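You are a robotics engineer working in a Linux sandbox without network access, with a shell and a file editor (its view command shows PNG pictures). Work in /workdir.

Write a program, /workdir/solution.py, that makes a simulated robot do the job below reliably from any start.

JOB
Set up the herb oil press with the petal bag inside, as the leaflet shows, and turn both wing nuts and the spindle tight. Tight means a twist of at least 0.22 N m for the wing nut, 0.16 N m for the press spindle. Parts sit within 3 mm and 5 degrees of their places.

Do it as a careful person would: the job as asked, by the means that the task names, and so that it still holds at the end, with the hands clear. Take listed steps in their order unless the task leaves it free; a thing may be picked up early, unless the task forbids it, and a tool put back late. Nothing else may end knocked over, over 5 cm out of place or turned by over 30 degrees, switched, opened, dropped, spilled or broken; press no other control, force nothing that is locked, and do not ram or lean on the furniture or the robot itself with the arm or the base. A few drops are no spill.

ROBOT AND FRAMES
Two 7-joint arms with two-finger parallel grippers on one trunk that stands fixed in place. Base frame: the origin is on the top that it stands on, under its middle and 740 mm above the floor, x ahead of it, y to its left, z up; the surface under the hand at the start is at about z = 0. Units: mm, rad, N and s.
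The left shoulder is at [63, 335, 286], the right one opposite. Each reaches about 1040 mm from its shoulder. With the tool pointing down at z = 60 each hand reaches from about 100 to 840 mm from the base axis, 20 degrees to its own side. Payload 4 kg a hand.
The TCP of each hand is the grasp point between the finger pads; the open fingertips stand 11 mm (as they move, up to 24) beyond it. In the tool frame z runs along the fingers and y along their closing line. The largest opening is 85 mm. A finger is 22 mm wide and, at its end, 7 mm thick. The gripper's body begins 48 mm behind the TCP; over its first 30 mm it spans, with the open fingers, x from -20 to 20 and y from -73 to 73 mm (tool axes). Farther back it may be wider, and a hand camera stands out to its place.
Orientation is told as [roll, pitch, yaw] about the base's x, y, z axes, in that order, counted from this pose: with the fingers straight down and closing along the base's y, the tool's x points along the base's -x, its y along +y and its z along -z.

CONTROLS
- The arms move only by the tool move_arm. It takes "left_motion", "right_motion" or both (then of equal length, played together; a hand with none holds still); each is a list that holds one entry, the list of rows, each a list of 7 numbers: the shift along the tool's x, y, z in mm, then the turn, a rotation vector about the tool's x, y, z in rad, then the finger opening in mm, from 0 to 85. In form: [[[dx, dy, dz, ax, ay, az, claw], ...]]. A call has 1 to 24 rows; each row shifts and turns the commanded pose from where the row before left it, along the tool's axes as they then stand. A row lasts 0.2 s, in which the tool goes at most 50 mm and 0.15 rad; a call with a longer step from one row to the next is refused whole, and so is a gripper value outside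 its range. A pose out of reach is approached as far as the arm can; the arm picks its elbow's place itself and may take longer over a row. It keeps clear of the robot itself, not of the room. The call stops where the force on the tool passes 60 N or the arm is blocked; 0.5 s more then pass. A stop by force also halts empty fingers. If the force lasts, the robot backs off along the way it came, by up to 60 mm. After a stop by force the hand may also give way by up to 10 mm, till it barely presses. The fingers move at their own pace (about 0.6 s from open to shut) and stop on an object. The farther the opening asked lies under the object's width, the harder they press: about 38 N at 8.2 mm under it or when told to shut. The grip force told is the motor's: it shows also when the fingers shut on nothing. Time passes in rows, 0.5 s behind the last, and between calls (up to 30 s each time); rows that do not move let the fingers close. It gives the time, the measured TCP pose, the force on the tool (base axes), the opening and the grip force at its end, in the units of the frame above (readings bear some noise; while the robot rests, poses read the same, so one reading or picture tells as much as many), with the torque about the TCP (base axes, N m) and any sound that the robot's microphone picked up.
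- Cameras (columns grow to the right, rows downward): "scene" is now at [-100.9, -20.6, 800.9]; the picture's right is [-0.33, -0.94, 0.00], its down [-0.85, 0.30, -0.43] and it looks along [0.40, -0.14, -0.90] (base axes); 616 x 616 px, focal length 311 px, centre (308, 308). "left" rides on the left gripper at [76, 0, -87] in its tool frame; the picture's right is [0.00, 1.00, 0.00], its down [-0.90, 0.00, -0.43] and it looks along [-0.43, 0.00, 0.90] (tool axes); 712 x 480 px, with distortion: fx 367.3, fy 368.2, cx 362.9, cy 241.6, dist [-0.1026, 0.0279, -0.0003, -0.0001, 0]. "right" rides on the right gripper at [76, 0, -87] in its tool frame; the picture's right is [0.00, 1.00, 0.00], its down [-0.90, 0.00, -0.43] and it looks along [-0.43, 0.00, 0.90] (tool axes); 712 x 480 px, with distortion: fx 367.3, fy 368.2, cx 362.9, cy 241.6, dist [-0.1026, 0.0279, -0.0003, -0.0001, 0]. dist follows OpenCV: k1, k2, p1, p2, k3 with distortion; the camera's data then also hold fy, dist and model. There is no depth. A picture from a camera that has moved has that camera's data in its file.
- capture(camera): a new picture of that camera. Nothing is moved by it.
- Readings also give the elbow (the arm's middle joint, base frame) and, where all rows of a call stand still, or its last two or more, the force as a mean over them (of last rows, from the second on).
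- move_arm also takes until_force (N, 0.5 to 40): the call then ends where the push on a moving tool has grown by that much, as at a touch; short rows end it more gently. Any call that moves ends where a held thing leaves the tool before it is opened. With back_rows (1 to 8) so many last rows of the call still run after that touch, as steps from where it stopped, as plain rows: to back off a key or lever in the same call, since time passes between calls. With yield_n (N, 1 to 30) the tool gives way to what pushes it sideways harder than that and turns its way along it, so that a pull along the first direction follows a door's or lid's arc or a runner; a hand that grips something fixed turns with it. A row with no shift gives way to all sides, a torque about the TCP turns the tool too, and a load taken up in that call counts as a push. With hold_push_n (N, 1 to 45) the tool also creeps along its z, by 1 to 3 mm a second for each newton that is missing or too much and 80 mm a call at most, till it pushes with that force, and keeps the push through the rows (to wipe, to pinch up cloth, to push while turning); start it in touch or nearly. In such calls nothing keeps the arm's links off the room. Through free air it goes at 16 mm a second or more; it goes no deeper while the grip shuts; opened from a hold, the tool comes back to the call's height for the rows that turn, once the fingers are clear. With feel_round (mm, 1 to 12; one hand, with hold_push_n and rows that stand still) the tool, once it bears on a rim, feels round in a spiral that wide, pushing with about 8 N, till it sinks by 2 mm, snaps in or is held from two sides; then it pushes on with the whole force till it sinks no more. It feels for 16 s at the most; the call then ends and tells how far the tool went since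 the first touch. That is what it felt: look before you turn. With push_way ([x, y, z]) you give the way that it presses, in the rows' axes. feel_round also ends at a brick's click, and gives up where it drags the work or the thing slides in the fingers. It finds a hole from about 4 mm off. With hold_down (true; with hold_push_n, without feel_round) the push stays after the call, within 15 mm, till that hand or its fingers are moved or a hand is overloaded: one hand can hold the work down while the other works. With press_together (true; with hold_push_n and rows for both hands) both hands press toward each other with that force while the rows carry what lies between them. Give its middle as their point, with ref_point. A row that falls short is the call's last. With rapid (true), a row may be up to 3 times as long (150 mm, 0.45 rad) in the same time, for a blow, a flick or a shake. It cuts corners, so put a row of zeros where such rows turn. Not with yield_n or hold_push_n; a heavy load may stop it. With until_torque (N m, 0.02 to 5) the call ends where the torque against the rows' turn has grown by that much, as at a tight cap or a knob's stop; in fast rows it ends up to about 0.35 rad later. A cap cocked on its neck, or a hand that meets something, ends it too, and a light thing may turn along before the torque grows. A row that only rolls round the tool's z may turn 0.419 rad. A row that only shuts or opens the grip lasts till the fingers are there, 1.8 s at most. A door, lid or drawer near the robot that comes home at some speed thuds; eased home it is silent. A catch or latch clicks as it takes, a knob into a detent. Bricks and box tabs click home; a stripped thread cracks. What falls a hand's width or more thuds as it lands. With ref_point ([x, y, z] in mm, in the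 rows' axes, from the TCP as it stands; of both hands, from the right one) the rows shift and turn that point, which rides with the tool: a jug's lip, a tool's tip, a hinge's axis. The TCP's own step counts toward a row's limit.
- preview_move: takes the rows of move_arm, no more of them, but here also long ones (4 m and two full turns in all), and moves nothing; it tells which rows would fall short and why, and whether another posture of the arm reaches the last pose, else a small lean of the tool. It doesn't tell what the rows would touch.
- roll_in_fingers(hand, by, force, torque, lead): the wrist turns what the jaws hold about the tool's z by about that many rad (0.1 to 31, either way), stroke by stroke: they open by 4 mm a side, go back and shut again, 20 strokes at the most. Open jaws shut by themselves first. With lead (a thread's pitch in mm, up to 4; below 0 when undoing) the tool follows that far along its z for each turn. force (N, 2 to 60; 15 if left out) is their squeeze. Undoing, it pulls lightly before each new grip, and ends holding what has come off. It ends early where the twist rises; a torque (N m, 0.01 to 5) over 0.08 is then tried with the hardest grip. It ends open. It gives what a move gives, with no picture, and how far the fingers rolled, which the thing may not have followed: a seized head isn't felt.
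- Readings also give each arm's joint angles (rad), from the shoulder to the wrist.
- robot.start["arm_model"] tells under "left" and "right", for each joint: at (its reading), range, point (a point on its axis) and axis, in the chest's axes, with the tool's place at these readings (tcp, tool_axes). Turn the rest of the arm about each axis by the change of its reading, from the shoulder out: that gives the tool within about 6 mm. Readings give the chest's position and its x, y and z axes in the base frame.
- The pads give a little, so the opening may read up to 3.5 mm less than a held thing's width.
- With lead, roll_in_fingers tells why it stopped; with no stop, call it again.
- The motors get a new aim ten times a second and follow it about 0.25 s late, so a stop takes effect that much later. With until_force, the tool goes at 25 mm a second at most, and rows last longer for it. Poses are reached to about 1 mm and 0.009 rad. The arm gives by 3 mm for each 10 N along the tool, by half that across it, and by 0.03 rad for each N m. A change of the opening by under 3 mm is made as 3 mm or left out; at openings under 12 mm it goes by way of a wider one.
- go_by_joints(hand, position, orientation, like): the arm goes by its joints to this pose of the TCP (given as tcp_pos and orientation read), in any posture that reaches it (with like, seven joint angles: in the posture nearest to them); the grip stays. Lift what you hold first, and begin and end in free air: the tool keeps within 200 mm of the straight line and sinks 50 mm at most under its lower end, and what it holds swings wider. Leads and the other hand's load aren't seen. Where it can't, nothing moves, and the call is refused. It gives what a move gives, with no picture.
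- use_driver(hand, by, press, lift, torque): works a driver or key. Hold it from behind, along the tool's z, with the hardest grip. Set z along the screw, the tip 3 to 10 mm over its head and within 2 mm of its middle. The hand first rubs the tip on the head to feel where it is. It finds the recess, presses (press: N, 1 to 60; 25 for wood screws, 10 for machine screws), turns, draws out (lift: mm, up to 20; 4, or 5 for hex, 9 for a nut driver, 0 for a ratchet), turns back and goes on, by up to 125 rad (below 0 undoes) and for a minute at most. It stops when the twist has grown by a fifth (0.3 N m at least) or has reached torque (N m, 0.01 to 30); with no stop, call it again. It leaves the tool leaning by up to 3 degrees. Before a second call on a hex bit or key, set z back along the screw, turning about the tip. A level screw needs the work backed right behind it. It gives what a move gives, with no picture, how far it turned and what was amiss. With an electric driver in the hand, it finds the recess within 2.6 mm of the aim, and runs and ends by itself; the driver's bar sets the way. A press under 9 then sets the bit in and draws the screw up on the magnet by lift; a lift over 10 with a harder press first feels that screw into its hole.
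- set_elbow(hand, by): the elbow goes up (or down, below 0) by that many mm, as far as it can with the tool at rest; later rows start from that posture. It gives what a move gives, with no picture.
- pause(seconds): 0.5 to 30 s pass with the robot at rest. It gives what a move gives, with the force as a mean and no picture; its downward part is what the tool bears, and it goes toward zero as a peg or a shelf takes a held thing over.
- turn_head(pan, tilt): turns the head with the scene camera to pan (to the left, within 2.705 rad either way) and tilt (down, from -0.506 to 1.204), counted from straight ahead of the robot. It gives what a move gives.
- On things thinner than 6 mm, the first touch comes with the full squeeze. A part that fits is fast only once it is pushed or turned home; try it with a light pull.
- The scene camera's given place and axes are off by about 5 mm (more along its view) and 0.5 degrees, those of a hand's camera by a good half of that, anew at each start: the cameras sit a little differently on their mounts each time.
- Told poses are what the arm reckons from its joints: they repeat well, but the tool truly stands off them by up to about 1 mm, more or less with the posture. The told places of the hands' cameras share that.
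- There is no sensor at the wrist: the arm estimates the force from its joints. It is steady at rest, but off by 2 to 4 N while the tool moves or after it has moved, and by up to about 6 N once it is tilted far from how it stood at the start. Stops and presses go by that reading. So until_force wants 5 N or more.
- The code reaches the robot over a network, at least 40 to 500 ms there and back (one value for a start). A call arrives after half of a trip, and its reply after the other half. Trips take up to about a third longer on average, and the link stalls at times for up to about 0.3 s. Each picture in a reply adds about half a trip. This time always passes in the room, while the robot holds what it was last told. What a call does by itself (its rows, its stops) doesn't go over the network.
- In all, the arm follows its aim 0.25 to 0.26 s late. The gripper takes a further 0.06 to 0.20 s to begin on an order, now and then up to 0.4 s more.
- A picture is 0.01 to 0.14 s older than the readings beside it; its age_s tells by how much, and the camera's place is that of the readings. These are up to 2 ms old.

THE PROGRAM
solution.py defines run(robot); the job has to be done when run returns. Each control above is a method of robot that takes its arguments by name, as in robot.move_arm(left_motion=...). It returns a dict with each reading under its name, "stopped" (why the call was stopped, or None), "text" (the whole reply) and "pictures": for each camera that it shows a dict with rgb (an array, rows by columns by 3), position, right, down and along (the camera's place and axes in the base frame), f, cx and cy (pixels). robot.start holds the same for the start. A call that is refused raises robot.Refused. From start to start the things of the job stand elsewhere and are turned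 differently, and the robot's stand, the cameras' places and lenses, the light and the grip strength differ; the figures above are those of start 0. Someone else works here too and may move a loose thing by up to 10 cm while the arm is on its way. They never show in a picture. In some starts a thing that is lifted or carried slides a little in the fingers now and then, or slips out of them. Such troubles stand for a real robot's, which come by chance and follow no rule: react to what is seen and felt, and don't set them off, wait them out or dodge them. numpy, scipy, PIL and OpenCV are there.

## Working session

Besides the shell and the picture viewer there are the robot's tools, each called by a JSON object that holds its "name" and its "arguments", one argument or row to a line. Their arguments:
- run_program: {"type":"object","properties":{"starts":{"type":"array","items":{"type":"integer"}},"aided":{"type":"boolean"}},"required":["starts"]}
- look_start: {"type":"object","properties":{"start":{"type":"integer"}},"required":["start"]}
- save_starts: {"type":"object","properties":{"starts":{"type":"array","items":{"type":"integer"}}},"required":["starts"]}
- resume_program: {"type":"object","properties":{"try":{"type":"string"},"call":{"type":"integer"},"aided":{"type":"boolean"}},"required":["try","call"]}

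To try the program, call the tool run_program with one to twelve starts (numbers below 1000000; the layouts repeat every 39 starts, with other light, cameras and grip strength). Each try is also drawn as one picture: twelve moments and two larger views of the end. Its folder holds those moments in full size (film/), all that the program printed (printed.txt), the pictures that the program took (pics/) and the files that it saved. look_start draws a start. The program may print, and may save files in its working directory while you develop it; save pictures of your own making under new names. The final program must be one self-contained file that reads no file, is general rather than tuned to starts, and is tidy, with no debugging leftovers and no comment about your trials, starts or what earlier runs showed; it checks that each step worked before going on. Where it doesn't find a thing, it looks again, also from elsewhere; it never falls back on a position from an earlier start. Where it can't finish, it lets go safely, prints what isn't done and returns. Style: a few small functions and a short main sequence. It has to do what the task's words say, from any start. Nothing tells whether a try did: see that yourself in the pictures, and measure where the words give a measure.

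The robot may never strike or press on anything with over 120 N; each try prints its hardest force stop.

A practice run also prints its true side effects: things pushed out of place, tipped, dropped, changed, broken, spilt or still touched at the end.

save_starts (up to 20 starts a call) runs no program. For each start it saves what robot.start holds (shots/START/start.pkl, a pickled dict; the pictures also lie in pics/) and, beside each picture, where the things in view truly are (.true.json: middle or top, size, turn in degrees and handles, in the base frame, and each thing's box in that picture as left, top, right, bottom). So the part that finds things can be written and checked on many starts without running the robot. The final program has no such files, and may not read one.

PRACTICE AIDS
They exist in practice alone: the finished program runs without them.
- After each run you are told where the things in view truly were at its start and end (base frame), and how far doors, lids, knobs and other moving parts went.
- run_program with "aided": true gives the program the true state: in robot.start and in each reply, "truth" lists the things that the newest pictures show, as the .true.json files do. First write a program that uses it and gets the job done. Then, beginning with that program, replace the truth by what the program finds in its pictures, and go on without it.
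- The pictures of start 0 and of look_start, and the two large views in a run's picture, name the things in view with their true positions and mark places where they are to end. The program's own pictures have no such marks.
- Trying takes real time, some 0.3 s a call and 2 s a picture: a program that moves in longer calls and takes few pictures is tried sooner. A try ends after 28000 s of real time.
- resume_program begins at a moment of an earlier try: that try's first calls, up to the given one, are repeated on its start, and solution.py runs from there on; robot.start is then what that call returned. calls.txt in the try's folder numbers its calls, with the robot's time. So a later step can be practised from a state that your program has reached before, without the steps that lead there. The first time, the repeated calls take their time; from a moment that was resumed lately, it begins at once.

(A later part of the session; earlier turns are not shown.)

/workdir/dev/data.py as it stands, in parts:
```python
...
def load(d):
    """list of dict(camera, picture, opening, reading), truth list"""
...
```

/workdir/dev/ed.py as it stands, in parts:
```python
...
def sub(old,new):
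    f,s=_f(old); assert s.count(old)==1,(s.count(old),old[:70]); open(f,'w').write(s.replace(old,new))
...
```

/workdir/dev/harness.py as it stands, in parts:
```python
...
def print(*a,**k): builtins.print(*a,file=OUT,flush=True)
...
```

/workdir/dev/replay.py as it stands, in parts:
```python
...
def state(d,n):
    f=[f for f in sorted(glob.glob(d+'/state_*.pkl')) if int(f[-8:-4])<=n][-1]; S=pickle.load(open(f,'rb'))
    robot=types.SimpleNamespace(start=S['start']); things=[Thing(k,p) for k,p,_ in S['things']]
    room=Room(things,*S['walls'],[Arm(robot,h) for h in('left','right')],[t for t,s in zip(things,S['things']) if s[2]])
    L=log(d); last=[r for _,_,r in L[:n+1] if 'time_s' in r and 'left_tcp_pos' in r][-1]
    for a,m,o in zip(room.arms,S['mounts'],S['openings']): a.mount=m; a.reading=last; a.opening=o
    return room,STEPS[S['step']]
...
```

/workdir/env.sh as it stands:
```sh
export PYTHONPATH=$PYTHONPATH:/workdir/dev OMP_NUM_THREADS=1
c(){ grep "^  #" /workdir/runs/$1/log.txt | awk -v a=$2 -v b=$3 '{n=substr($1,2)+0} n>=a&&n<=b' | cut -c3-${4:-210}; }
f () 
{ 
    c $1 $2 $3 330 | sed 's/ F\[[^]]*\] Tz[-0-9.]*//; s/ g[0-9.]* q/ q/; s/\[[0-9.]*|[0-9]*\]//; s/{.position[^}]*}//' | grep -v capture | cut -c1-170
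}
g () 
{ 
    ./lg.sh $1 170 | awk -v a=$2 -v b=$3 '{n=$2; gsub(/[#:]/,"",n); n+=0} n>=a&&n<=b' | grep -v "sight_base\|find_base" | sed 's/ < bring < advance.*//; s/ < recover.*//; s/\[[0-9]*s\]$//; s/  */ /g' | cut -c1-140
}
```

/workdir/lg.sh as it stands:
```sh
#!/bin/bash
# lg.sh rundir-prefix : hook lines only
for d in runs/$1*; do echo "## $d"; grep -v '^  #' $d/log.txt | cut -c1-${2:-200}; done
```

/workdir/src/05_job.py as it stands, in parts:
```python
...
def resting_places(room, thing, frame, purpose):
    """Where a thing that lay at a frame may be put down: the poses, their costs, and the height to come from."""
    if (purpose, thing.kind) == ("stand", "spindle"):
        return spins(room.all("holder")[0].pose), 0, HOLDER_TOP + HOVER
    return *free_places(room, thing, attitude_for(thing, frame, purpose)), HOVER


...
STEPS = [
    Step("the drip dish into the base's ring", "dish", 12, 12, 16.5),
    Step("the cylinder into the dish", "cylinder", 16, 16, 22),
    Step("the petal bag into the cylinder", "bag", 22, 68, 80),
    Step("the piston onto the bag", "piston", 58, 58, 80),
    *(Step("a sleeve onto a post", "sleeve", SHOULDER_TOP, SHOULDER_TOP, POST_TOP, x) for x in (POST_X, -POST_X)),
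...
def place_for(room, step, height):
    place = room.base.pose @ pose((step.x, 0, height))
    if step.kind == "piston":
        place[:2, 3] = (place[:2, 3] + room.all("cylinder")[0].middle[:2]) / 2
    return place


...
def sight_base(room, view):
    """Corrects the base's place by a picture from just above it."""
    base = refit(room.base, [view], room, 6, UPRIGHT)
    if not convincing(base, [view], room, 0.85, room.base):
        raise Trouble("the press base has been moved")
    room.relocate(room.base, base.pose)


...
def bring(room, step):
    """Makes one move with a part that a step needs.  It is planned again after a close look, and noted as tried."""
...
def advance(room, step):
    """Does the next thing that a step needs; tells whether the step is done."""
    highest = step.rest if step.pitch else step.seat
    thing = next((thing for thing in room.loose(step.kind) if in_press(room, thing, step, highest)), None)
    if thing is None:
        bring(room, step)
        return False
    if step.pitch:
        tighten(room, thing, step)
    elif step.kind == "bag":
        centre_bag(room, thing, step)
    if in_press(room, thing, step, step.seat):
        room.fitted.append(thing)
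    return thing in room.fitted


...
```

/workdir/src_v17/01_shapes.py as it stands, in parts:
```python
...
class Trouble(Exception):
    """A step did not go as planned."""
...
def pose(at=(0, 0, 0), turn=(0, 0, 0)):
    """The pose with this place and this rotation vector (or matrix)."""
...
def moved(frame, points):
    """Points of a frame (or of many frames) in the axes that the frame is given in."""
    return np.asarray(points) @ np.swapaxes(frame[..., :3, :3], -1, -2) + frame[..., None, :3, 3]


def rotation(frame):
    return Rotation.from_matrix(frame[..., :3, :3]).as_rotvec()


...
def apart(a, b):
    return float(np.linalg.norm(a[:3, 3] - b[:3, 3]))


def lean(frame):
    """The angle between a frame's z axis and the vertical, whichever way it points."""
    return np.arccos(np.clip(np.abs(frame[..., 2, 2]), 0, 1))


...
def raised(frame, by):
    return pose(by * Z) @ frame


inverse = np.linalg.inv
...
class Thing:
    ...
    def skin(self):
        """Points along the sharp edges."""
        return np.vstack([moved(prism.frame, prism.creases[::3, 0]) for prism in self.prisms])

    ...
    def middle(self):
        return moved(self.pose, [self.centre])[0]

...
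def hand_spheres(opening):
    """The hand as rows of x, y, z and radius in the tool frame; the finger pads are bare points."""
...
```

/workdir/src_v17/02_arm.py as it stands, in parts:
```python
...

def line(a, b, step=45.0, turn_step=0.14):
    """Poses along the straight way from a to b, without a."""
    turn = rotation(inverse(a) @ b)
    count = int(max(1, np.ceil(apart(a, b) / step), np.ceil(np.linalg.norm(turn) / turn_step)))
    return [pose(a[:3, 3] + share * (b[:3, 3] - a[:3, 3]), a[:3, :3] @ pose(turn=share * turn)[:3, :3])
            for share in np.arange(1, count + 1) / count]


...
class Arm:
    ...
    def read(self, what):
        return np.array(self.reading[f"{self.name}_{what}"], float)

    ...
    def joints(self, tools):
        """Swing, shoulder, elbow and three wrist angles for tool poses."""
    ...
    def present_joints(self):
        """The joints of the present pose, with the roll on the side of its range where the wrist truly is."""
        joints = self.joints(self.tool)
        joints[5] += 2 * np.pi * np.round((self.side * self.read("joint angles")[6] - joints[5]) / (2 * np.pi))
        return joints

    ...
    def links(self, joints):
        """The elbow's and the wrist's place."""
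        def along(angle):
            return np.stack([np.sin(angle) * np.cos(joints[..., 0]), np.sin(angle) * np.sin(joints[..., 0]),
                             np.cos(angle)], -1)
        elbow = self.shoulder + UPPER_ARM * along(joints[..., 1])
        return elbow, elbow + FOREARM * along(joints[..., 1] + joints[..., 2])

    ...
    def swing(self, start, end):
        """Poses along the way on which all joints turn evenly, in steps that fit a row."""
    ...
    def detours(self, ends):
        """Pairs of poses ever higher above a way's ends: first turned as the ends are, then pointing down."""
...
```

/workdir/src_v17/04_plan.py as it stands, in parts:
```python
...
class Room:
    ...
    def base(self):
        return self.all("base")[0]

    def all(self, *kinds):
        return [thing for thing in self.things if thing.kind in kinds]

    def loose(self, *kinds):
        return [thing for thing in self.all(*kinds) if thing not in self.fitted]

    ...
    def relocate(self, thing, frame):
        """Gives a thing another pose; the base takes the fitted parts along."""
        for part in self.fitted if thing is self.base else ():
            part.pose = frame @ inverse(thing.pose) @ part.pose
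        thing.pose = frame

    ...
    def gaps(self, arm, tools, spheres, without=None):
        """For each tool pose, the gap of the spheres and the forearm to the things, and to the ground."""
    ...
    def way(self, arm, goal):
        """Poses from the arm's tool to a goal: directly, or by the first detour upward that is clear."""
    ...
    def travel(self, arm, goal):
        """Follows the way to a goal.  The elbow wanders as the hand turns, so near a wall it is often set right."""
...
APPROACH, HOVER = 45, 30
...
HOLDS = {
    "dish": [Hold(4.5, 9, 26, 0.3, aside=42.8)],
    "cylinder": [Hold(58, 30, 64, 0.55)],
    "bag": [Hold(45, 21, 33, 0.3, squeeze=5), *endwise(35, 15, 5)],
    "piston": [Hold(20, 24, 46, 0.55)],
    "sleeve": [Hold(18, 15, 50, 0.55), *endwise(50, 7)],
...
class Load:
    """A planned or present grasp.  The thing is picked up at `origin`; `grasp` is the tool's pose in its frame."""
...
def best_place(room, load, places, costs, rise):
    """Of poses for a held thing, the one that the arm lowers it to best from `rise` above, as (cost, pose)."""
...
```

```bash
cd /workdir && cat src/04_plan.py
```

```text
# ---------------------------------------------------------------- the room, and ways through it

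@dataclass
class Room:
    """What is known of the table: its things and walls, the parts in the press, and the grasps and places tried."""
    things: list
    back: float
    right: float
    left: float
    arms: list = field(default_factory=list)
    fitted: list = field(default_factory=list)
    tried: Counter = field(default_factory=Counter)
    laid_at: list = field(default_factory=list)

    @property
    def base(self):
        return self.all("base")[0]

    def all(self, *kinds):
        return [thing for thing in self.things if thing.kind in kinds]

    def loose(self, *kinds):
        return [thing for thing in self.all(*kinds) if thing not in self.fitted]

    def obstacles(self, *without):
        return [thing for thing in self.things if thing.kind != "board" and thing not in without]

    def relocate(self, thing, frame):
        """Gives a thing another pose; the base takes the fitted parts along."""
        for part in self.fitted if thing is self.base else ():
            part.pose = frame @ inverse(thing.pose) @ part.pose
        thing.pose = frame

    def ground(self, points, margin=0.0):
        """The height of the table or board under points, with the boards grown by a margin."""
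        height = np.zeros(np.shape(points)[:-1])
        for board in self.all("board"):
            local = (points - board.pose[:3, 3]) @ board.pose[:3, :3]
            height[(np.abs(local[..., :2]) < board.corners.max(0)[:2] + margin).all(-1)] = BOARD_TOP
        return height

    def to_walls(self, points):
        x, y = points[..., 0], points[..., 1]
        return np.minimum(self.back - x, np.minimum(y - self.right, self.left - y))

    def gaps(self, arm, tools, spheres, without=None):
        """For each tool pose, the gap of the spheres and the forearm to the things, and to the ground."""
        elbow, wrist = arm.links(arm.joints(tools))
        forearm = np.stack([wrist + share * (elbow - wrist) for share in (0.15, 0.35, 0.6, 1)], -2)
        points = np.concatenate([moved(tools, spheres[:, :3]), forearm], -2)
        radii = np.r_[spheres[:, 3], 48, 48, 48, 72]
        things = self.obstacles(without) + [other.idle for other in self.arms if other is not arm]
        gap = (np.minimum(distance(things, points, 100.0), self.to_walls(points)) - radii).min(-1)
        return np.minimum(gap, 25), (points[..., 2] - radii - self.ground(points, 3)).min(-1)

    def way(self, arm, goal):
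        """Poses from the arm's tool to a goal: directly, or by the first detour upward that is clear."""
        spheres, carried = hand_spheres(arm.opening), arm.load and arm.load.thing
        if carried:
            spheres = np.r_[spheres, np.pad(moved(inverse(arm.load.grasp), carried.skin()), ((0, 0), (0, 1)))]
        ends, narrow_ways = np.array([arm.tool, goal]), []
        at_ends = np.min(self.gaps(arm, ends, spheres, carried), 0) - 1.5
        for start, end in arm.detours(ends):
            first = arm.joints(start)
            first[5] += 2 * np.pi * np.round((arm.present_joints()[5] - first[5]) / (2 * np.pi))
            up = [] if np.allclose(start, ends[0]) else [*line(ends[0], start), start]
            down = [] if np.allclose(end, goal) else [end, *line(end, goal)]
            tools = up + arm.swing(first, arm.joints(end)) + down
            fine = np.array([step for a, b in zip([arm.tool] + tools, tools) for step in line(a, b, 9, 0.05)])
            from_ends = np.linalg.norm(fine[:, None, :3, 3] - ends[:, :3, 3], axis=-1)
            gaps = np.minimum(*self.gaps(arm, fine, spheres, carried))
            narrow = gaps[gaps < np.minimum(20, (at_ends + 0.15 * from_ends).min(1))]
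            if not narrow.size:
                return tools
            if narrow.min() >= min(0, 2 * at_ends[0]):
                narrow_ways.append((np.exp(-narrow / 4).sum() + len(tools) / 50, tools))
        if not narrow_ways:
            raise Trouble(f"the {arm.name} arm has no clear way")
        return min(narrow_ways, key=lambda way: way[0])[1]

    def travel(self, arm, goal):
        """Follows the way to a goal.  The elbow wanders as the hand turns, so near a wall it is often set right."""
        tools = self.way(arm, goal)
        while tools:
            slack = self.to_walls(arm.links(arm.joints(np.array(tools)))[0]).min() - 125
            arm.raise_elbow(np.clip(slack / 2, 35, 70))
            count = int(max(slack / 12, 4))
            arm.follow(tools[:count])
            tools = tools[count:]
        if self.to_walls(arm.read("elbow")) < 110:
            arm.raise_elbow(35)

    def clear_above(self, arm):
        """A pose well above the things that an arm can go to from where it is."""
        above = raised(arm.tool, max(1, 330 - arm.tool[2, 3]))
        return above if arm.reaches(above) or not arm.reaches(arm.tool) else arm.home

    def go(self, arm, goal):
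        """Takes an arm to a pose, once the other one is home.  A free arm that is twisted is first set straight."""
        for other in self.arms:
            if not other.load and abs(other.read("joint angles")[2]) > 0.9:
                self.travel(other, self.clear_above(other))
                other.take_posture(other.home)
            if other is not arm and apart(other.tool, other.home) > 30:
                self.travel(other, other.home)
        self.travel(arm, goal)


APPROACH, HOVER = 45, 30


def nearest_arm(room, point):
    return min(room.arms, key=lambda arm: np.linalg.norm(point - arm.shoulder))


def crowding(gap):
    """The cost of a narrow gap."""
    return np.where(gap < 1.5, np.inf, 8 * np.clip(1 - gap / 10, 0, 1) ** 2)


BULK = np.array([sphere for sphere in hand_spheres(40) if sphere[3] > 15])


def effort(room, arm, tools, joints, without):
    """The cost of turning the arm from these joints to tool poses; infinite out of reach or without room."""
    reached = arm.joints(tools)
    costs = np.abs(reached - joints) @ (1, 0.3, 0.3, 0.3, 0.3, 0.4) + 3 * lean(tools) ** 2
    costs += np.maximum(-arm.side * tools[:, 1, 3] - 60, 0) / 40
    outward = arm.side * (arm.links(reached)[0] - arm.shoulder)[:, 1]
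    costs += np.maximum(outward - max(room.to_walls(arm.shoulder) - 200, 0), 0) / 20
    costs[~arm.reaches(tools) | ~arm.reaches(backed(tools, APPROACH)) | (tools[:, 2, 2] > -0.3)] = np.inf
    near = np.isfinite(costs)
    if near.any():
        gaps = room.gaps(arm, np.array([tools[near], backed(tools[near], APPROACH)]), BULK, without)
        costs[near] += crowding(np.min(gaps, (0, 1)) / 2) / 2
    return costs


def backed(tools, by):
    return tools @ pose(-by * Z)


def viewpoint(room, arm, thing, earlier):
    """A tool pose whose camera sees a thing from near by, and from another side than the earlier views."""
    tilts = [np.zeros(3), *np.pad(polygon(0.35, 6), ((0, 0), (0, 1)))]
    tools = np.array([pose(thing.middle, tilt) @ pose(turn=yaw * Z) @ DOWN @ pose(-(CAMERA + far * SIGHT))
                      for tilt, yaw, far in product(tilts, np.arange(16) * np.pi / 8, (150, 190, 240, 300))])
    eyes = moved(tools, [CAMERA])[:, 0]
    costs = 0.6 * effort(room, arm, tools, arm.present_joints(), None)
    costs += np.abs(np.linalg.norm(eyes - thing.middle, axis=1) - 110 - 1.8 * thing.radius) / 50
    for view in earlier:
        angles = np.arccos(np.clip(unit(eyes - thing.middle) @ unit(view.eye - thing.middle), -1, 1))
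        costs += 8 * np.clip(1 - angles / 0.8, 0, 1)
    order = [i for i in np.argsort(costs)[:200] if np.isfinite(costs[i])]
    gaps = np.minimum(*room.gaps(arm, tools[order], hand_spheres(WIDE_OPEN))) if order else []
    points = moved(thing.pose, thing.skin()[::5])
    rated = [(costs[i] + 6 * np.any([other.hides(points, eyes[i]) for other in room.obstacles(thing)], 0).mean(), i)
             for i in [i for i, gap in zip(order, gaps) if gap > 20][:40]]
    if not rated:
        raise Trouble(f"the {arm.name} hand cannot get a look at the {thing.kind}")
    return tools[min(rated)[1]]


# ---------------------------------------------------------------- grasps

@dataclass
class Hold:
    """Where the pads may take a part: how wide it is there, and between which heights on the axis of `frame`."""
    width: float
    low: float
    high: float
    steepest: float           # the largest angle of the tool to the axis with which the part is fitted; below 0: none
    bearings: tuple = ()      # the closing line's angles about the axis; any angle if there are none
    skew: float = 0.0         # how far the closing line may stray from them
    squeeze: float = 10.0     # how far under the width the fingers are told to go
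    aside: float = 0.0        # how far from the axis the pads meet, along the closing line
    frame: np.ndarray = field(default_factory=pose)


ALONG, ACROSS = (0, np.pi), (np.pi / 2, -np.pi / 2)


def endwise(length, radius, squeeze=10):
    """Holds of a lying part by its two ends; they only serve to shift it."""
    return [Hold(length, -radius, radius, -1, ACROSS, squeeze=squeeze, frame=pose(length / 2 * Z, turn * X))
            for turn in ACROSS]


HOLDS = {
    "dish": [Hold(4.5, 9, 26, 0.3, aside=42.8)],
    "cylinder": [Hold(58, 30, 64, 0.55)],
    "bag": [Hold(45, 21, 33, 0.3, squeeze=5), *endwise(35, 15, 5)],
    "piston": [Hold(20, 24, 46, 0.55)],
    "sleeve": [Hold(18, 15, 50, 0.55), *endwise(50, 7)],
    "crossbar": [*(Hold(30, 1, 14, 0.3, ACROSS, frame=pose(along * X)) for along in (0, -30, 30)),
                 *(Hold(32, 1, 14, -1, ACROSS, squeeze=12, frame=pose(7 * Z, cant * X) @ pose(-7 * Z))
                   for cant in (-0.25, 0.25)),
                 *(replace(hold, low=4) for hold in endwise(14, 15))],
    "nut": [Hold(18, 2, 12, 0.55, ACROSS), Hold(41.5, 11.5, 19.5, -1, ALONG, skew=0.4), *endwise(18, 4)],
    "spindle": [Hold(45, 64, 82, 0), Hold(12, 30, 54, -1),
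                *(replace(hold, low=11, frame=raised(hold.frame, 64)) for hold in endwise(19, 21))],
}
REVERSIBLE = ("cylinder", "bag", "sleeve", "crossbar")


@dataclass
class Load:
    """A planned or present grasp.  The thing is picked up at `origin`; `grasp` is the tool's pose in its frame."""
    arm: Arm
    thing: Thing
    hold: Hold
    origin: np.ndarray
    grasp: np.ndarray
    opening: float


def turned_over(thing):
    return thing.pose @ pose(thing.corners[:, 2].max() * Z, np.pi * X)


def level_bearing(frame):
    """The angle about a leaning frame's z axis of the direction across it that is level."""
    return np.arctan2(frame[2, 0], -frame[2, 1]) if lean(frame) > 0.1 else 0.0


def bearings_for(frame, hold):
    """The closing line's angles about a hold's axis, and by how much each strays from the hold's own."""
    level = level_bearing(frame)
    if not hold.bearings:
        lying = np.add.outer(ALONG, (0, -0.3, 0.3)).ravel()
        return [(level + angle, 0) for angle in (lying if lean(frame) > 0.9 else np.arange(16) * np.pi / 8)]
    to_level = np.clip(np.arctan(np.tan(level - hold.bearings[0])), -hold.skew, hold.skew) * (lean(frame) > 0.9)
    return [(angle + stray, stray) for angle in hold.bearings for stray in {to_level / 3, to_level}]


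def hovering(room, thing, frame):
    """By how much a resting thing seems to be above the ground; its height in the pictures is off by about that."""
    skin = moved(frame, thing.skin())
    return np.clip((skin[:, 2] - room.ground(skin, -1)).min(), -2.5, 2.5)


def grasps(room, thing, origin, hold, steepest):
    """Tool poses at a hold, none deeper than the ground allows, with costs that grow as the pads cover less."""
    frame, tip, length = origin @ hold.frame, fingertip(hold.width), hold.high - hold.low
    pitches = [pitch for pitch in np.radians(np.arange(-180, 180, 7.5)) if abs(pitch) < steepest]
    local = np.array([pose((0, hold.aside, height), pitch * Y) @ DOWN @ pose((depth - tip) * Z) for pitch in pitches
                      for height in np.arange(hold.low - 8 * abs(np.sin(pitch)) - 1, hold.high + 3, 3)
                      for depth in (0, 5, 10)[:1 + 2 * int(abs(pitch) > 0.2)]])
    bearings, strays = np.transpose(bearings_for(frame, hold))
    tools = frame @ np.array([pose(turn=(bearing - np.pi / 2) * Z) for bearing in bearings])[:, None] @ local
    tips = moved(tools, grid((-11, 11), np.outer((-1, 1), hold.width / 2 + np.array([0, 7])).ravel(), [tip]))
    sunk = np.maximum(room.ground(tips, 3) + hovering(room, thing, origin) + 0.3 - tips[..., 2], 0).max(-1)
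    tools[..., :3, 3] -= tools[..., :3, 2] * (sunk / np.maximum(-tools[..., 2, 2], 0.2))[..., None]
    contacts = moved(inverse(tools) @ frame, np.linspace(hold.low, hold.high, 12)[:, None] * Z) - tip * Z

    def covered(inset):
        """The length of the hold that each pad covers; at an askew hold one side lies deeper than the other."""
        depths = np.maximum(hold.width / 2 * np.abs(np.sin(strays)) + inset * (hold.skew > 0), 0)
        offsets = depths[:, None, None, None] * local[:, None, 0, :3]
        return [length * ((np.abs(side[..., 0]) < 10.5) & (np.abs(side[..., 2] + 17) < 16.5)).mean(-1)
                for side in (contacts + offsets, contacts - offsets)]

    costs = (4 * (1 - np.minimum(np.mean(covered(1), 0), 28) / min(length, 28)) + np.abs(contacts[..., 0].mean(-1)) / 20
             + np.maximum(-contacts[..., 2].max(-1) - 3, 0) / 5 + 0.3 * (sunk > 0) + 3 * np.abs(tools[..., 2, 1]))
    if hold.skew:      # wing tips creep out of pads that meet them askew, or only just
        costs += 14 * np.maximum(np.abs(strays)[:, None] - 0.1, 0) + 10 * (np.min(covered(-1), 0) < 3.5)
    good = (np.min(covered(-1.5), 0) > 2.5) & (np.max(covered(-1.5), 0) >= 6)
    return tools[good], costs[good]


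def attitude_for(thing, frame, purpose):
    """How a thing from a frame is put down: on its foot, unless it does not stand and is only shifted."""
    if purpose != "shift" or frame[2, 2] > 0.6:
        return np.eye(3)
    tilt = {"spindle": 1.25, "crossbar": 0.9}.get(thing.kind, np.pi / 2)      # so tilted, the crossbar tips over flat
    tilt = max(tilt, np.arccos(max(frame[2, 2], -1)) - 1.05)
    bearing = level_bearing(frame) if frame[2, 2] > -0.9 else ACROSS[0]      # a nut on its wings is held across its hub
    return (pose(turn=-tilt * X) @ pose(turn=-bearing * Z))[:3, :3]


def reachable_grasps(room, arm, thing, hold, origin, purpose):
    """Grasps that serve a purpose ("fit", "stand" or "shift") as (cost, load), the best first."""
    steepest = {"fit": hold.steepest + 0.01, "stand": 1.2 * hold.frame[2, 2], "shift": np.pi}[purpose]
    if steepest < 0.005:
        return []
    tools, costs = grasps(room, thing, origin, hold, steepest)
    up = origin[:3, :3] @ attitude_for(thing, origin, purpose)[2]
    steep = np.arccos(np.clip(-tools[:, :3, 2] @ up, -1, 1))
    costs = (costs + effort(room, arm, tools, arm.present_joints(), thing)
             + steep + 2 * steep ** 2 + 3 * np.abs(tools[:, :3, 1] @ up))
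    costs += np.abs(hold.frame[0, 3]) / 20 + 2 * (1 - hold.frame[2, 2]) + 2 * room.tried[arm, hold.width, purpose]
    costs += 8 * hold.skew * (purpose == "shift")
    usable = np.isfinite(costs) & arm.reaches(raised(tools, APPROACH))
    order = [i for i in np.argsort(costs) if usable[i]][:1200]
    return [(costs[i], Load(arm, thing, hold, origin, inverse(origin) @ tools[i], 0)) for i in order]


def clearance_costs(room, loads, gap):
    """The cost of bringing the fingers, opened by a gap more than is needed, to grasps of one kind."""
    arm, thing, spheres = loads[0].arm, loads[0].thing, hand_spheres(min(WIDE_OPEN, loads[0].hold.width + gap))
    tools = np.array([load.origin @ load.grasp for load in loads])
    sweep = np.array([backed(tools, by) for by in (0, 8, 18, 30, APPROACH)])
    clear, above = room.gaps(arm, sweep, spheres, thing)
    own = (thing.distance(moved(sweep, spheres[:, :3]), 50.0) - spheres[:, 3]).min((0, 2))
    grounded = above.min(0) < hovering(room, thing, loads[0].origin) - 0.3
    costs = crowding(clear.min(0)) + crowding(2.5 * own) + crowding(above[-1])
    return costs + np.where(grounded, np.inf, (16 - gap) / 8)


def pick_options(room, thing, purpose):
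    """The clear grasps of a thing as (cost, load), the best first."""
    either_end = thing.kind in REVERSIBLE and lean(thing.pose) > 0.6 and purpose != "shift"
    frames = [thing.pose, turned_over(thing)] if either_end else spins(thing.pose, 1 + (thing.pose[2, 2] < -0.9))
    options = []
    for arm, hold, frame in product(room.arms, HOLDS[thing.kind], frames):
        waiting, clear = reachable_grasps(room, arm, thing, hold, frame, purpose), []
        for first in range(0, len(waiting), 100):
            batch = waiting[first:first + 100]
            if len(clear) > 60 or batch[0][0] > 5 + min([cost for cost, _ in options + clear], default=np.inf):
                break
            extras = np.array([clearance_costs(room, [load for _, load in batch], gap) for gap in (16, 8)])
            clear += [(cost + extra.min(), replace(load, opening=min(WIDE_OPEN, hold.width + (16, 8)[extra.argmin()])))
                      for (cost, load), extra in zip(batch, extras.T) if np.isfinite(extra.min())]
        options += clear
    return sorted(options, key=lambda option: option[0])


def best_place(room, load, places, costs, rise):
    """Of poses for a held thing, the one that the arm lowers it to best from `rise` above, as (cost, pose)."""
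    arm, tools = load.arm, places @ load.grasp
    costs = costs + effort(room, arm, tools, arm.joints(load.origin @ load.grasp), load.thing)
    if load.thing.kind == "spindle" and load.hold.steepest == 0:      # the wrist has to roll on to start the thread
        costs = costs + 4 * np.maximum(arm.joints(tools)[:, 5] - 0.8, 0)
    free = np.isfinite(costs) & arm.reaches(raised(tools, rise))
    order = [i for i in np.argsort(costs) if free[i]][:30]
    if not order:
        return np.inf, None
    down = np.array([raised(tools[order], by) for by in np.linspace(0, rise, 5)])
    away = np.array([backed(tools[order], by) for by in (0, 15, APPROACH)])
    clear, above = np.min([np.min(room.gaps(arm, sweep, hand_spheres(load.hold.width + gap), load.thing), 1)
                           for sweep, gap in ((down, 0), (away, 10))], 0)
    total = costs[order] + crowding(clear) + np.where(above > -2, 0, np.inf)
    return total.min(), places[order[total.argmin()]]


def best_plan(room, thing, purpose, places, costs, rise):
    """The cheapest way to take a thing to one of some poses, as (cost, load, pose); of like grasps, two are tried."""
    best, tried = (np.inf, None, None), Counter()
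    for cost, load in pick_options(room, thing, purpose):
        side, _, down, height = load.grasp[2]
        sort = load.arm.name, load.hold.width, round(down, 2), round(side, 1), round(height / 2)
        tried[sort] += 1
        if cost > best[0] or len(tried) > 60:
            break
        if tried[sort] <= 2:
            more, place = best_place(room, load, places, costs, rise)
            best = min(best, (cost + more, load, place), key=lambda plan: plan[0])
    return best


PUSH = 55


def ways_out(room, thing):
    """The level directions in which a part can be pushed without meeting anything, each with a cost."""
    skin, ways = moved(thing.pose, thing.skin()), np.pad(polygon(1, 16), ((0, 0), (0, 1)))
    paths = skin + np.linspace(0, PUSH, 8)[:, None, None, None] * ways[:, None]
    gaps = np.minimum(distance(room.obstacles(thing), paths, 50.0), room.to_walls(paths) / 2).min(-1)
    free = (gaps.min(0) > np.minimum(gaps[0] - 1, 3)) & (room.ground(paths) < paths[..., 2] + 4).all((0, 2))
    return zip(ways[free], (50 - gaps[-1, free]) / 4)


def plan_push(room, thing):
    """How shut fingers push a part toward open ground, as (cost, arm, tool behind the part, direction)."""
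    skin, spheres, best = moved(thing.pose, thing.skin()), hand_spheres(0), (np.inf, None, None, None)
    for (way, cost), arm in product(ways_out(room, thing), room.arms):
        behind = thing.middle + way * (((skin - thing.middle) @ way).min() - 17)
        tools = np.array([frame @ pose(turn=tilt * Y) @ DOWN @ pose(-fingertip(0) * Z) for tilt in (0, -0.35, 0.35)
                          for frame in spins(pose((*behind[:2], 0), np.arctan2(way[1], way[0]) * Z), 8)])
        tools[:, 2, 3] += max(skin[:, 2].min(), room.ground(behind[None], 15)[0]) + 4 + 11 * np.sin(lean(tools))
        down = np.array([raised(tools, by) for by in (0, 10, 25, APPROACH)])
        along = np.array([pose(by * way) @ tools for by in np.linspace(0, PUSH, 5)])
        own = (thing.distance(moved(down, spheres[:, :3]), 50.0) - spheres[:, 3]).min((0, 2))
        clear, above = np.min(room.gaps(arm, np.concatenate([down, along]), spheres, thing), 1)
        costs = cost + crowding(clear) + crowding(2 * own) + crowding(4 * above)
        costs += effort(room, arm, tools, arm.present_joints(), thing)
        costs[~arm.reaches(along[-1])] = np.inf
        best = min(best, (costs.min(), arm, tools[costs.argmin()], way), key=lambda plan: plan[0])
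    return best


def spins(frame, count=24):
    return np.array([frame @ pose(turn=angle * Z) for angle in np.arange(count) * 2 * np.pi / count])


def handiness(room, thing, places):
    """The cost of taking a thing from these poses with the tool halfway between its axis and the vertical."""
    down = -unit(places[:, :3, 2] + Z)
    tools, costs = np.tile(pose(), (len(places), 1, 1)), []
    for arm, way in product(room.arms, (1, -1)):
        side = way * unit(np.cross(down, places[:, :3, 2] + 1e-3 * X))
        tools[:, :3] = np.stack([np.cross(side, down), side, down, moved(places, [thing.centre])[:, 0] - 10 * down], -1)
        costs.append(effort(room, arm, tools, arm.joints(arm.home), thing))
    return np.min(costs, 0)


def free_places(room, thing, attitude):
    """Poses of a thing in an attitude, at any heading, on level ground with room about it; and their costs."""
    spots = grid(np.arange(150, room.back - 150, 30), np.arange(room.right + 160, room.left - 160, 30), [0])
    spots[:, 2] = room.ground(spots, thing.radius + 8)
    space = distance(room.obstacles(thing), spots + 8 * Z, 150.0) - thing.radius
    costs = (np.linalg.norm(spots - thing.middle, axis=1) + np.linalg.norm(spots - room.base.middle, axis=1)) / 400
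    costs += np.clip(3.5 - room.to_walls(spots) / 70, 0, 2)
    costs += 3 * np.clip(1 - space / 70, 0, 1) + handiness(room, thing, np.array([pose(spot) for spot in spots]))
    costs += sum(6 * (np.linalg.norm(spots - spot, axis=1) < 90) for spot in room.laid_at if attitude[2, 2] < 0.6)
    costs[(space < 20) | (spots[:, 2] != room.ground(spots, -thing.radius - 8))] = np.inf
    resting, chosen = pose(turn=attitude) @ pose(-thing.centre), []
    for i in np.argsort(costs):
        if len(chosen) < 10 and all(np.linalg.norm(spots[i] - spots[j]) > 50 for j in chosen):
            chosen.append(i)
    lowest = moved(resting, thing.corners)[:, 2].min()
    places = np.vstack([spins(pose(spots[i] - lowest * Z)) @ resting for i in chosen])
    return places, np.repeat(costs[chosen], 24) + handiness(room, thing, places)
```

```bash
cd /workdir && cat dev/replay.py; ls runs/049_start7003/*.pkl | tail -22 | xargs -n1 basename | paste -sd' '; cat dev/ed.py; cat build.sh
```

```text
"""dev: pictures and room states of a hooked run"""
import sys,pickle,types,glob; sys.path.insert(0,'/workdir/dev')
from lib import *
def state(d,n):
    f=[f for f in sorted(glob.glob(d+'/state_*.pkl')) if int(f[-8:-4])<=n][-1]; S=pickle.load(open(f,'rb'))
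    robot=types.SimpleNamespace(start=S['start']); things=[Thing(k,p) for k,p,_ in S['things']]
    room=Room(things,*S['walls'],[Arm(robot,h) for h in('left','right')],[t for t,s in zip(things,S['things']) if s[2]])
    L=log(d); last=[r for _,_,r in L[:n+1] if 'time_s' in r and 'left_tcp_pos' in r][-1]
    for a,m,o in zip(room.arms,S['mounts'],S['openings']): a.mount=m; a.reading=last; a.opening=o
    return room,STEPS[S['step']]
_cache={}
def view(d,n,room):
    """the view of call n (a capture)"""
    if d not in _cache: _cache[d]=log(d)
    L=_cache[d]; caps=[i for i,l in enumerate(L) if l[0]=='capture']; assert n in caps,[c for c in caps if abs(c-n)<9]
    files=[f for f in sorted(glob.glob(d+'/pics/*.png'),key=lambda f:int(f.split('/')[-1].split('_')[0])) if '/000_' not in f]
    cam=L[n][1]['camera']; p=dict(L[n][2]['pictures'][cam]); p['rgb']=cv2.imread(files[caps.index(n)])[...,::-1].copy()
    if cam=='scene': return View(p)
    r=[r for _,_,r in L[:n] if 'left_tcp_pos' in r][-1]; a=[a for a in room.arms if a.name==cam][0]
    v=View(p,a.mount,hand_model(tool_of(r,cam),r[cam+'_opening'])); v.truth=L[n][2].get('truth'); v.tool=tool_of(r,cam); return v
def captures(d,a,b):
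    if d not in _cache: _cache[d]=log(d)
    return [i for i,l in enumerate(_cache[d]) if l[0]=='capture' and a<=i<=b]
state_0080.pkl state_0113.pkl state_0153.pkl state_0177.pkl state_0200.pkl state_0220.pkl state_0243.pkl state_0277.pkl state_0282.pkl state_0301.pkl state_0329.pkl state_0349.pkl state_0415.pkl state_0476.pkl state_0515.pkl state_0553.pkl state_0595.pkl state_0678.pkl state_0770.pkl state_0791.pkl state_0830.pkl state_0851.pkl
import glob
def _f(old):
    fs=[f for f in sorted(glob.glob('/workdir/src/0*.py'))+['/workdir/dev/hooks.py'] if old in open(f).read()]
    assert len(fs)==1,(fs,old[:70]); return fs[0],open(fs[0]).read()
def sub(old,new):
    f,s=_f(old); assert s.count(old)==1,(s.count(old),old[:70]); open(f,'w').write(s.replace(old,new))
def between(a,b,new):
    f,s=_f(a); assert s.count(a)==1,a; i=s.index(a); j=s.index(b,i+1) if b else len(s); open(f,'w').write(s[:i]+new+s[j:])
#!/bin/bash
# build.sh [dev files]: src/0*.py (+ dev files) -> solution.py
cd /workdir; cat src/0*.py "$@" > solution.py; python3 -c "import ast;ast.parse(open('solution.py').read())"; wc -l solution.py
```

```bash
cd /workdir && . ./env.sh && cat > /tmp/w.py <<'E'
from replay import *
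np.set_printoptions(precision=1,suppress=True,linewidth=200)
d='runs/049_start7003'
room,step=state(d,426)
arm=room.arms[1]; th=room.loose('crossbar')[0]
print('walls',room.back,room.right,room.left, 'thing',th.middle, np.degrees(lean(th.pose)))
th.pose=pose(np.array([347,-546,59.])-th.middle)@th.pose
arm.opening=20
arm.load=Load(arm,th,HOLDS['crossbar'][3],th.pose,inverse(th.pose)@arm.tool,31.5)
print('joints',arm.present_joints(),arm.read('joint angles'),'elbow',arm.read('elbow'),arm.links(arm.joints(arm.tool))[0])
cost,place=best_place(room,arm.load,*resting_places(room,th,th.pose,'stand'))
goal=raised(place@arm.load.grasp,HOVER); print(cost,goal[:3,3],arm.joints(goal))
spheres=hand_spheres(20); spheres=np.r_[spheres, np.pad(moved(inverse(arm.load.grasp), th.skin()), ((0, 0), (0, 1)))]
ends=np.array([arm.tool,goal]); print(room.gaps(arm,ends,spheres,th))
for start,end in arm.detours(ends):
    first = arm.joints(start); first[5] += 2 * np.pi * np.round((arm.present_joints()[5] - first[5]) / (2 * np.pi))
    up = [] if np.allclose(start, ends[0]) else [*line(ends[0], start), start]
    down = [] if np.allclose(end, goal) else [end, *line(end, goal)]
    tools = up + arm.swing(first, arm.joints(end)) + down
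    fine = np.array([step for a, b in zip([arm.tool] + tools, tools) for step in line(a, b, 9, 0.05)])
    a,b=room.gaps(arm,fine,spheres,th); i=np.minimum(a,b).argmin()
    print(start[2,3].round(),end[2,3].round(),a.min().round(),b.min().round(),fine[i][:3,3],arm.links(arm.joints(fine[i]))[0],i,len(fine))
E
python /tmp/w.py | head -50
```

```text
walls 634.0 -734.0 442.0 thing [ 346.4 -546.5   13.7] 23.994014547819503
joints [-0.8  0.5  2.   0.2  0.7 -0.9] [-0.7  0.5  0.1  2.  -0.3  0.8  1. ] elbow [ 228.  -470.8  645.1] [ 220.1 -483.   646.9]
13.798449491594214 [265.8 112.6  68.4] [ 1.2  0.6  1.9 -0.3  0.4 -0.9]
(array([25., 25.]), array([45.6, 30. ]))
140.0 140.0 -56.0 30.0 [ 473.5 -275.5  133.6] [ 244.6 -309.   665. ] 47 110
170.0 170.0 -45.0 30.0 [ 473.8 -274.8  163.6] [ 225.3 -311.7  673.8] 49 116
200.0 200.0 -34.0 30.0 [ 473.9 -274.2  193.6] [ 208.  -314.2  680.7] 54 124
230.0 230.0 -24.0 30.0 [ 474.3 -265.5  223.7] [ 192.7 -313.5  685.9] 60 134
260.0 260.0 -14.0 30.0 [ 474.4 -265.   253.7] [ 179.9 -315.6  689.9] 60 139
290.0 290.0 -4.0 30.0 [ 474.5 -264.5  283.7] [ 169.6 -317.2  692.8] 66 145
320.0 320.0 6.0 30.0 [ 474.6 -264.1  313.7] [ 161.7 -318.5  694.8] 71 155
350.0 350.0 17.0 30.0 [ 474.7 -263.7  343.8] [ 156.4 -319.4  696.1] 71 160
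380.0 380.0 25.0 30.0 [ 347.6 -550.3   90.2] [ 215.3 -478.4  650.8] 0 165
410.0 410.0 25.0 30.0 [ 347.6 -550.3   89.9] [ 215.5 -478.6  650.6] 0 175
440.0 440.0 25.0 30.0 [ 347.6 -550.3   90.7] [ 215.  -478.2  651. ] 0 180
470.0 470.0 25.0 30.0 [ 347.6 -550.3   90.3] [ 215.2 -478.4  650.8] 0 185
470.0 500.0 25.0 30.0 [ 347.6 -550.3   90.3] [ 215.2 -478.4  650.8] 0 190
470.0 530.0 25.0 30.0 [ 347.6 -550.3   90.3] [ 215.2 -478.4  650.8] 0 195
470.0 530.0 25.0 30.0 [ 347.6 -550.3   90.3] [ 215.2 -478.4  650.8] 0 195
470.0 530.0 25.0 30.0 [ 347.6 -550.3   90.3] [ 215.2 -478.4  650.8] 0 195
140.0 140.0 -54.0 30.0 [ 477.7 -250.9  141.7] [ 249.  -296.7  661.9] 51 112
170.0 170.0 -43.0 30.0 [ 477.6 -250.9  172.5] [ 231.  -300.3  670.5] 53 118
200.0 200.0 -33.0 30.0 [ 477.4 -251.   203.1] [ 215.  -303.5  677.4] 58 126
230.0 230.0 -22.0 30.0 [ 477.3 -251.   233.7] [ 201.1 -306.2  682.6] 63 136
260.0 260.0 -11.0 30.0 [ 477.2 -251.   264.1] [ 189.6 -308.6  686.6] 63 141
290.0 290.0 -1.0 30.0 [ 477.1 -251.   294.5] [ 180.5 -310.4  689.4] 68 146
320.0 320.0 9.0 30.0 [ 477.1 -251.1  324.9] [ 174.  -311.7  691.3] 73 156
350.0 350.0 20.0 30.0 [ 477.1 -251.1  355.2] [ 170.1 -312.5  692.4] 73 161
380.0 380.0 25.0 30.0 [ 347.6 -550.3   90.2] [ 215.1 -477.4  651.2] 0 166
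410.0 410.0 25.0 30.0 [ 347.6 -550.3   89.9] [ 215.3 -477.7  651. ] 0 176
440.0 440.0 25.0 30.0 [ 347.6 -550.3   90.7] [ 214.9 -477.3  651.4] 0 181
470.0 440.0 25.0 30.0 [ 347.6 -550.3   90.3] [ 215.1 -477.6  651.2] 0 186
500.0 440.0 25.0 30.0 [ 347.6 -550.3   90.1] [ 215.2 -477.8  651. ] 0 191
500.0 440.0 25.0 30.0 [ 347.6 -550.3   90.1] [ 215.2 -477.8  651. ] 0 191
500.0 440.0 25.0 30.0 [ 347.6 -550.3   90.1] [ 215.2 -477.8  651. ] 0 191
500.0 440.0 25.0 30.0 [ 347.6 -550.3   90.1] [ 215.2 -477.8  651. ] 0 191
```

```bash
cd /workdir && . ./env.sh && cp -r src src_v17b && python - <<'E'
from ed import *
sub('''        if not narrow_ways:
            raise Trouble(f"the {arm.name} arm has no clear way")
        return min(narrow_ways, key=lambda way: way[0])[1]
''','''        return min(narrow_ways, key=lambda way: way[0])[1] if narrow_ways else None
''')
sub('''"""Poses from the arm's tool to a goal: directly, or by the first detour upward that is clear."""''',
    '''"""Poses from the arm's tool to a goal: directly, or by the first detour upward that is clear, if any is."""''')
sub('''        tools = self.way(arm, goal)
        while tools:
''','''        tools = self.way(arm, goal)
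        if not tools and goal is not arm.home:
            self.travel(arm, arm.home)
            tools = self.way(arm, goal)
        if not tools:
            raise Trouble(f"the {arm.name} arm has no clear way")
        while tools:
''')
sub('''def line(a, b, step=45.0, turn_step=0.14):
    """Poses along the straight way from a to b, without a."""
    turn = rotation(inverse(a) @ b)
    count = int(max(1, np.ceil(apart(a, b) / step), np.ceil(np.linalg.norm(turn) / turn_step)))
    return [pose(a[:3, 3] + share * (b[:3, 3] - a[:3, 3]), a[:3, :3] @ pose(turn=share * turn)[:3, :3])
            for share in np.arange(1, count + 1) / count]
''','''def partway(a, b, share):
    return a @ pose(share * (inverse(a) @ b)[:3, 3], share * rotation(inverse(a) @ b))


def line(a, b, step=45.0, turn_step=0.14):
    """Poses along the straight way from a to b, without a."""
    turn = np.linalg.norm(rotation(inverse(a) @ b))
    count = int(max(1, np.ceil(apart(a, b) / step), np.ceil(turn / turn_step)))
    return [partway(a, b, share) for share in np.arange(1, count + 1) / count]
''')
sub('''    """Corrects the base's place by a picture from just above it."""''','''    """Corrects the base's place by a picture from just above it; a change as small as its errors is half believed."""''')
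sub('''        raise Trouble("the press base has been moved")
    room.relocate(room.base, base.pose)
''','''        raise Trouble("the press base has been moved")
    room.relocate(room.base, partway(room.base.pose, base.pose, 0.5 if apart(room.base.pose, base.pose) < 3 else 1))
''')
sub('''    place = room.base.pose @ pose((step.x, 0, height))
    if step.kind == "piston":
        place[:2, 3] = (place[:2, 3] + room.all("cylinder")[0].middle[:2]) / 2
    return place
''','''    return room.base.pose @ pose((step.x, 0, height))
''')
sub('''@dataclass
class Move:''','''def worth_reseating(room, thing):
    """Whether a part with play in its seat has come to stand well off the middle, and has not had many tries yet."""
    off = np.linalg.norm((thing.middle - room.base.middle)[:2])
    return thing.kind in ("cylinder", "piston") and off > 1.7 and room.tried.total() < 4


@dataclass
class Move:''')
sub('''    if thing is None:
        bring(room, step)''','''    if thing is None or worth_reseating(room, thing):
        bring(room, step)''')
E
grep -n "^def pose" -A12 src/01_shapes.py; grep -n "def middle" -B1 -A3 src/01_shapes.py; grep -n "self.centre" src/01_shapes.py | head -3; grep -n "^def base_\|\"base\"" -A8 src/01_shapes.py | head -40; cat dev/resume.py | head -40
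```

```text
30:def pose(at=(0, 0, 0), turn=(0, 0, 0)):
31-    """The pose with this place and this rotation vector (or matrix)."""
32-    result = np.eye(4)
33-    turn = np.asarray(turn, float)
34-    result[:3, :3] = turn if turn.ndim == 2 else cv2.Rodrigues(turn)[0]
35-    result[:3, 3] = at
36-    return result
37-
38-
39-def moved(frame, points):
40-    """Points of a frame (or of many frames) in the axes that the frame is given in."""
41-    return np.asarray(points) @ np.swapaxes(frame[..., :3, :3], -1, -2) + frame[..., None, :3, 3]
42-
240-    @property
241:    def middle(self):
242-        return moved(self.pose, [self.centre])[0]
243-
244-    def hides(self, points, eye):
144:        self.half, self.power, self.centre = np.array([radius, height / 2]), power, height / 2 * Z
155:        return self.centre + np.concatenate([out, up], -1)
163:        sights = eyes - self.centre
200:    "base": [block(179.8, 119.6, 0, 10.3, colour="green"), rod(50.7, 10.3, 16, bore=45.9),
201-             *(rod(radius, low, high, x) for x in (-POST_X, POST_X)
202-               for radius, low, high in ((9, 10.3, SHOULDER_TOP), (3.95, SHOULDER_TOP, 137), (3, 137, POST_TOP)))],
203-    "dish": [rod(45, 0, 26, bore=42, colour="white"), rod(42, 0, 3.5, colour="white"),
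204-             rod(23, 3.5, 10, colour="white")],
205-    "cylinder": [rod(28.9, 0, 63.8, bore=25.9, colour="dark")],
206-    "bag": [Cushion(23, 36.4, 4.2, "yellow")],
207-    "piston": [rod(22.5, 0, 2.5), rod(25, 2.5, 10, colour="brown"), rod(10, 10, 46, colour="brown")],
208-    "sleeve": [rod(8.9, 0, 49.7, bore=4.2, colour="dark")],

def restored(robot,path):
    import types
    S=pickle.load(open(path,'rb')); things=[Thing(k,p) for k,p,_ in S['things']]
    arms=[Arm(types.SimpleNamespace(start=S['start']),h) for h in('left','right')]
    room=Room(things,*S['walls'],arms,[t for t,s in zip(things,S['things']) if s[2]])
    for a,m,o in zip(arms,S['mounts'],S['openings']):
        a.robot=robot; a.mount=m; a.opening=o
        a.reading=robot.start if 'left_tcp_pos' in robot.start else robot.pause(seconds=0.5)
    return room,S['step']
def resume_run(robot,path,count=99,body=None):
    R[0]=Log(robot)
    try:
        room,first=restored(R[0],path)
        if body: return body(room)
        for step in STEPS[first:first+count]: carry_out(room,step)
        clear_hands(room)
    except Exception: say(traceback.format_exc()); builtins.print('CRASH',traceback.format_exc()[-300:])
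```

```bash
cd /workdir && . ./env.sh && cat > /tmp/t1.py <<'E'

del STEPS[4:]
_wr=worth_reseating
def worth_reseating(room,thing):
    real=_wr(room,thing)
    fits=sum(n for (*_,p),n in room.tried.items() if p=='fit')
    if thing.kind in ('cylinder','piston'): say(f'reseat #{R[0].n} {thing.kind} real={real} fits={fits} off={np.linalg.norm((thing.middle-room.base.middle)[:2]):.1f}')
    return real or (thing.kind in ('cylinder','piston') and fits<2)
E
./build.sh dev/hooks.py /tmp/t1.py && awk 'length>120' src/0*.py | head
```

```text
2034 solution.py
```

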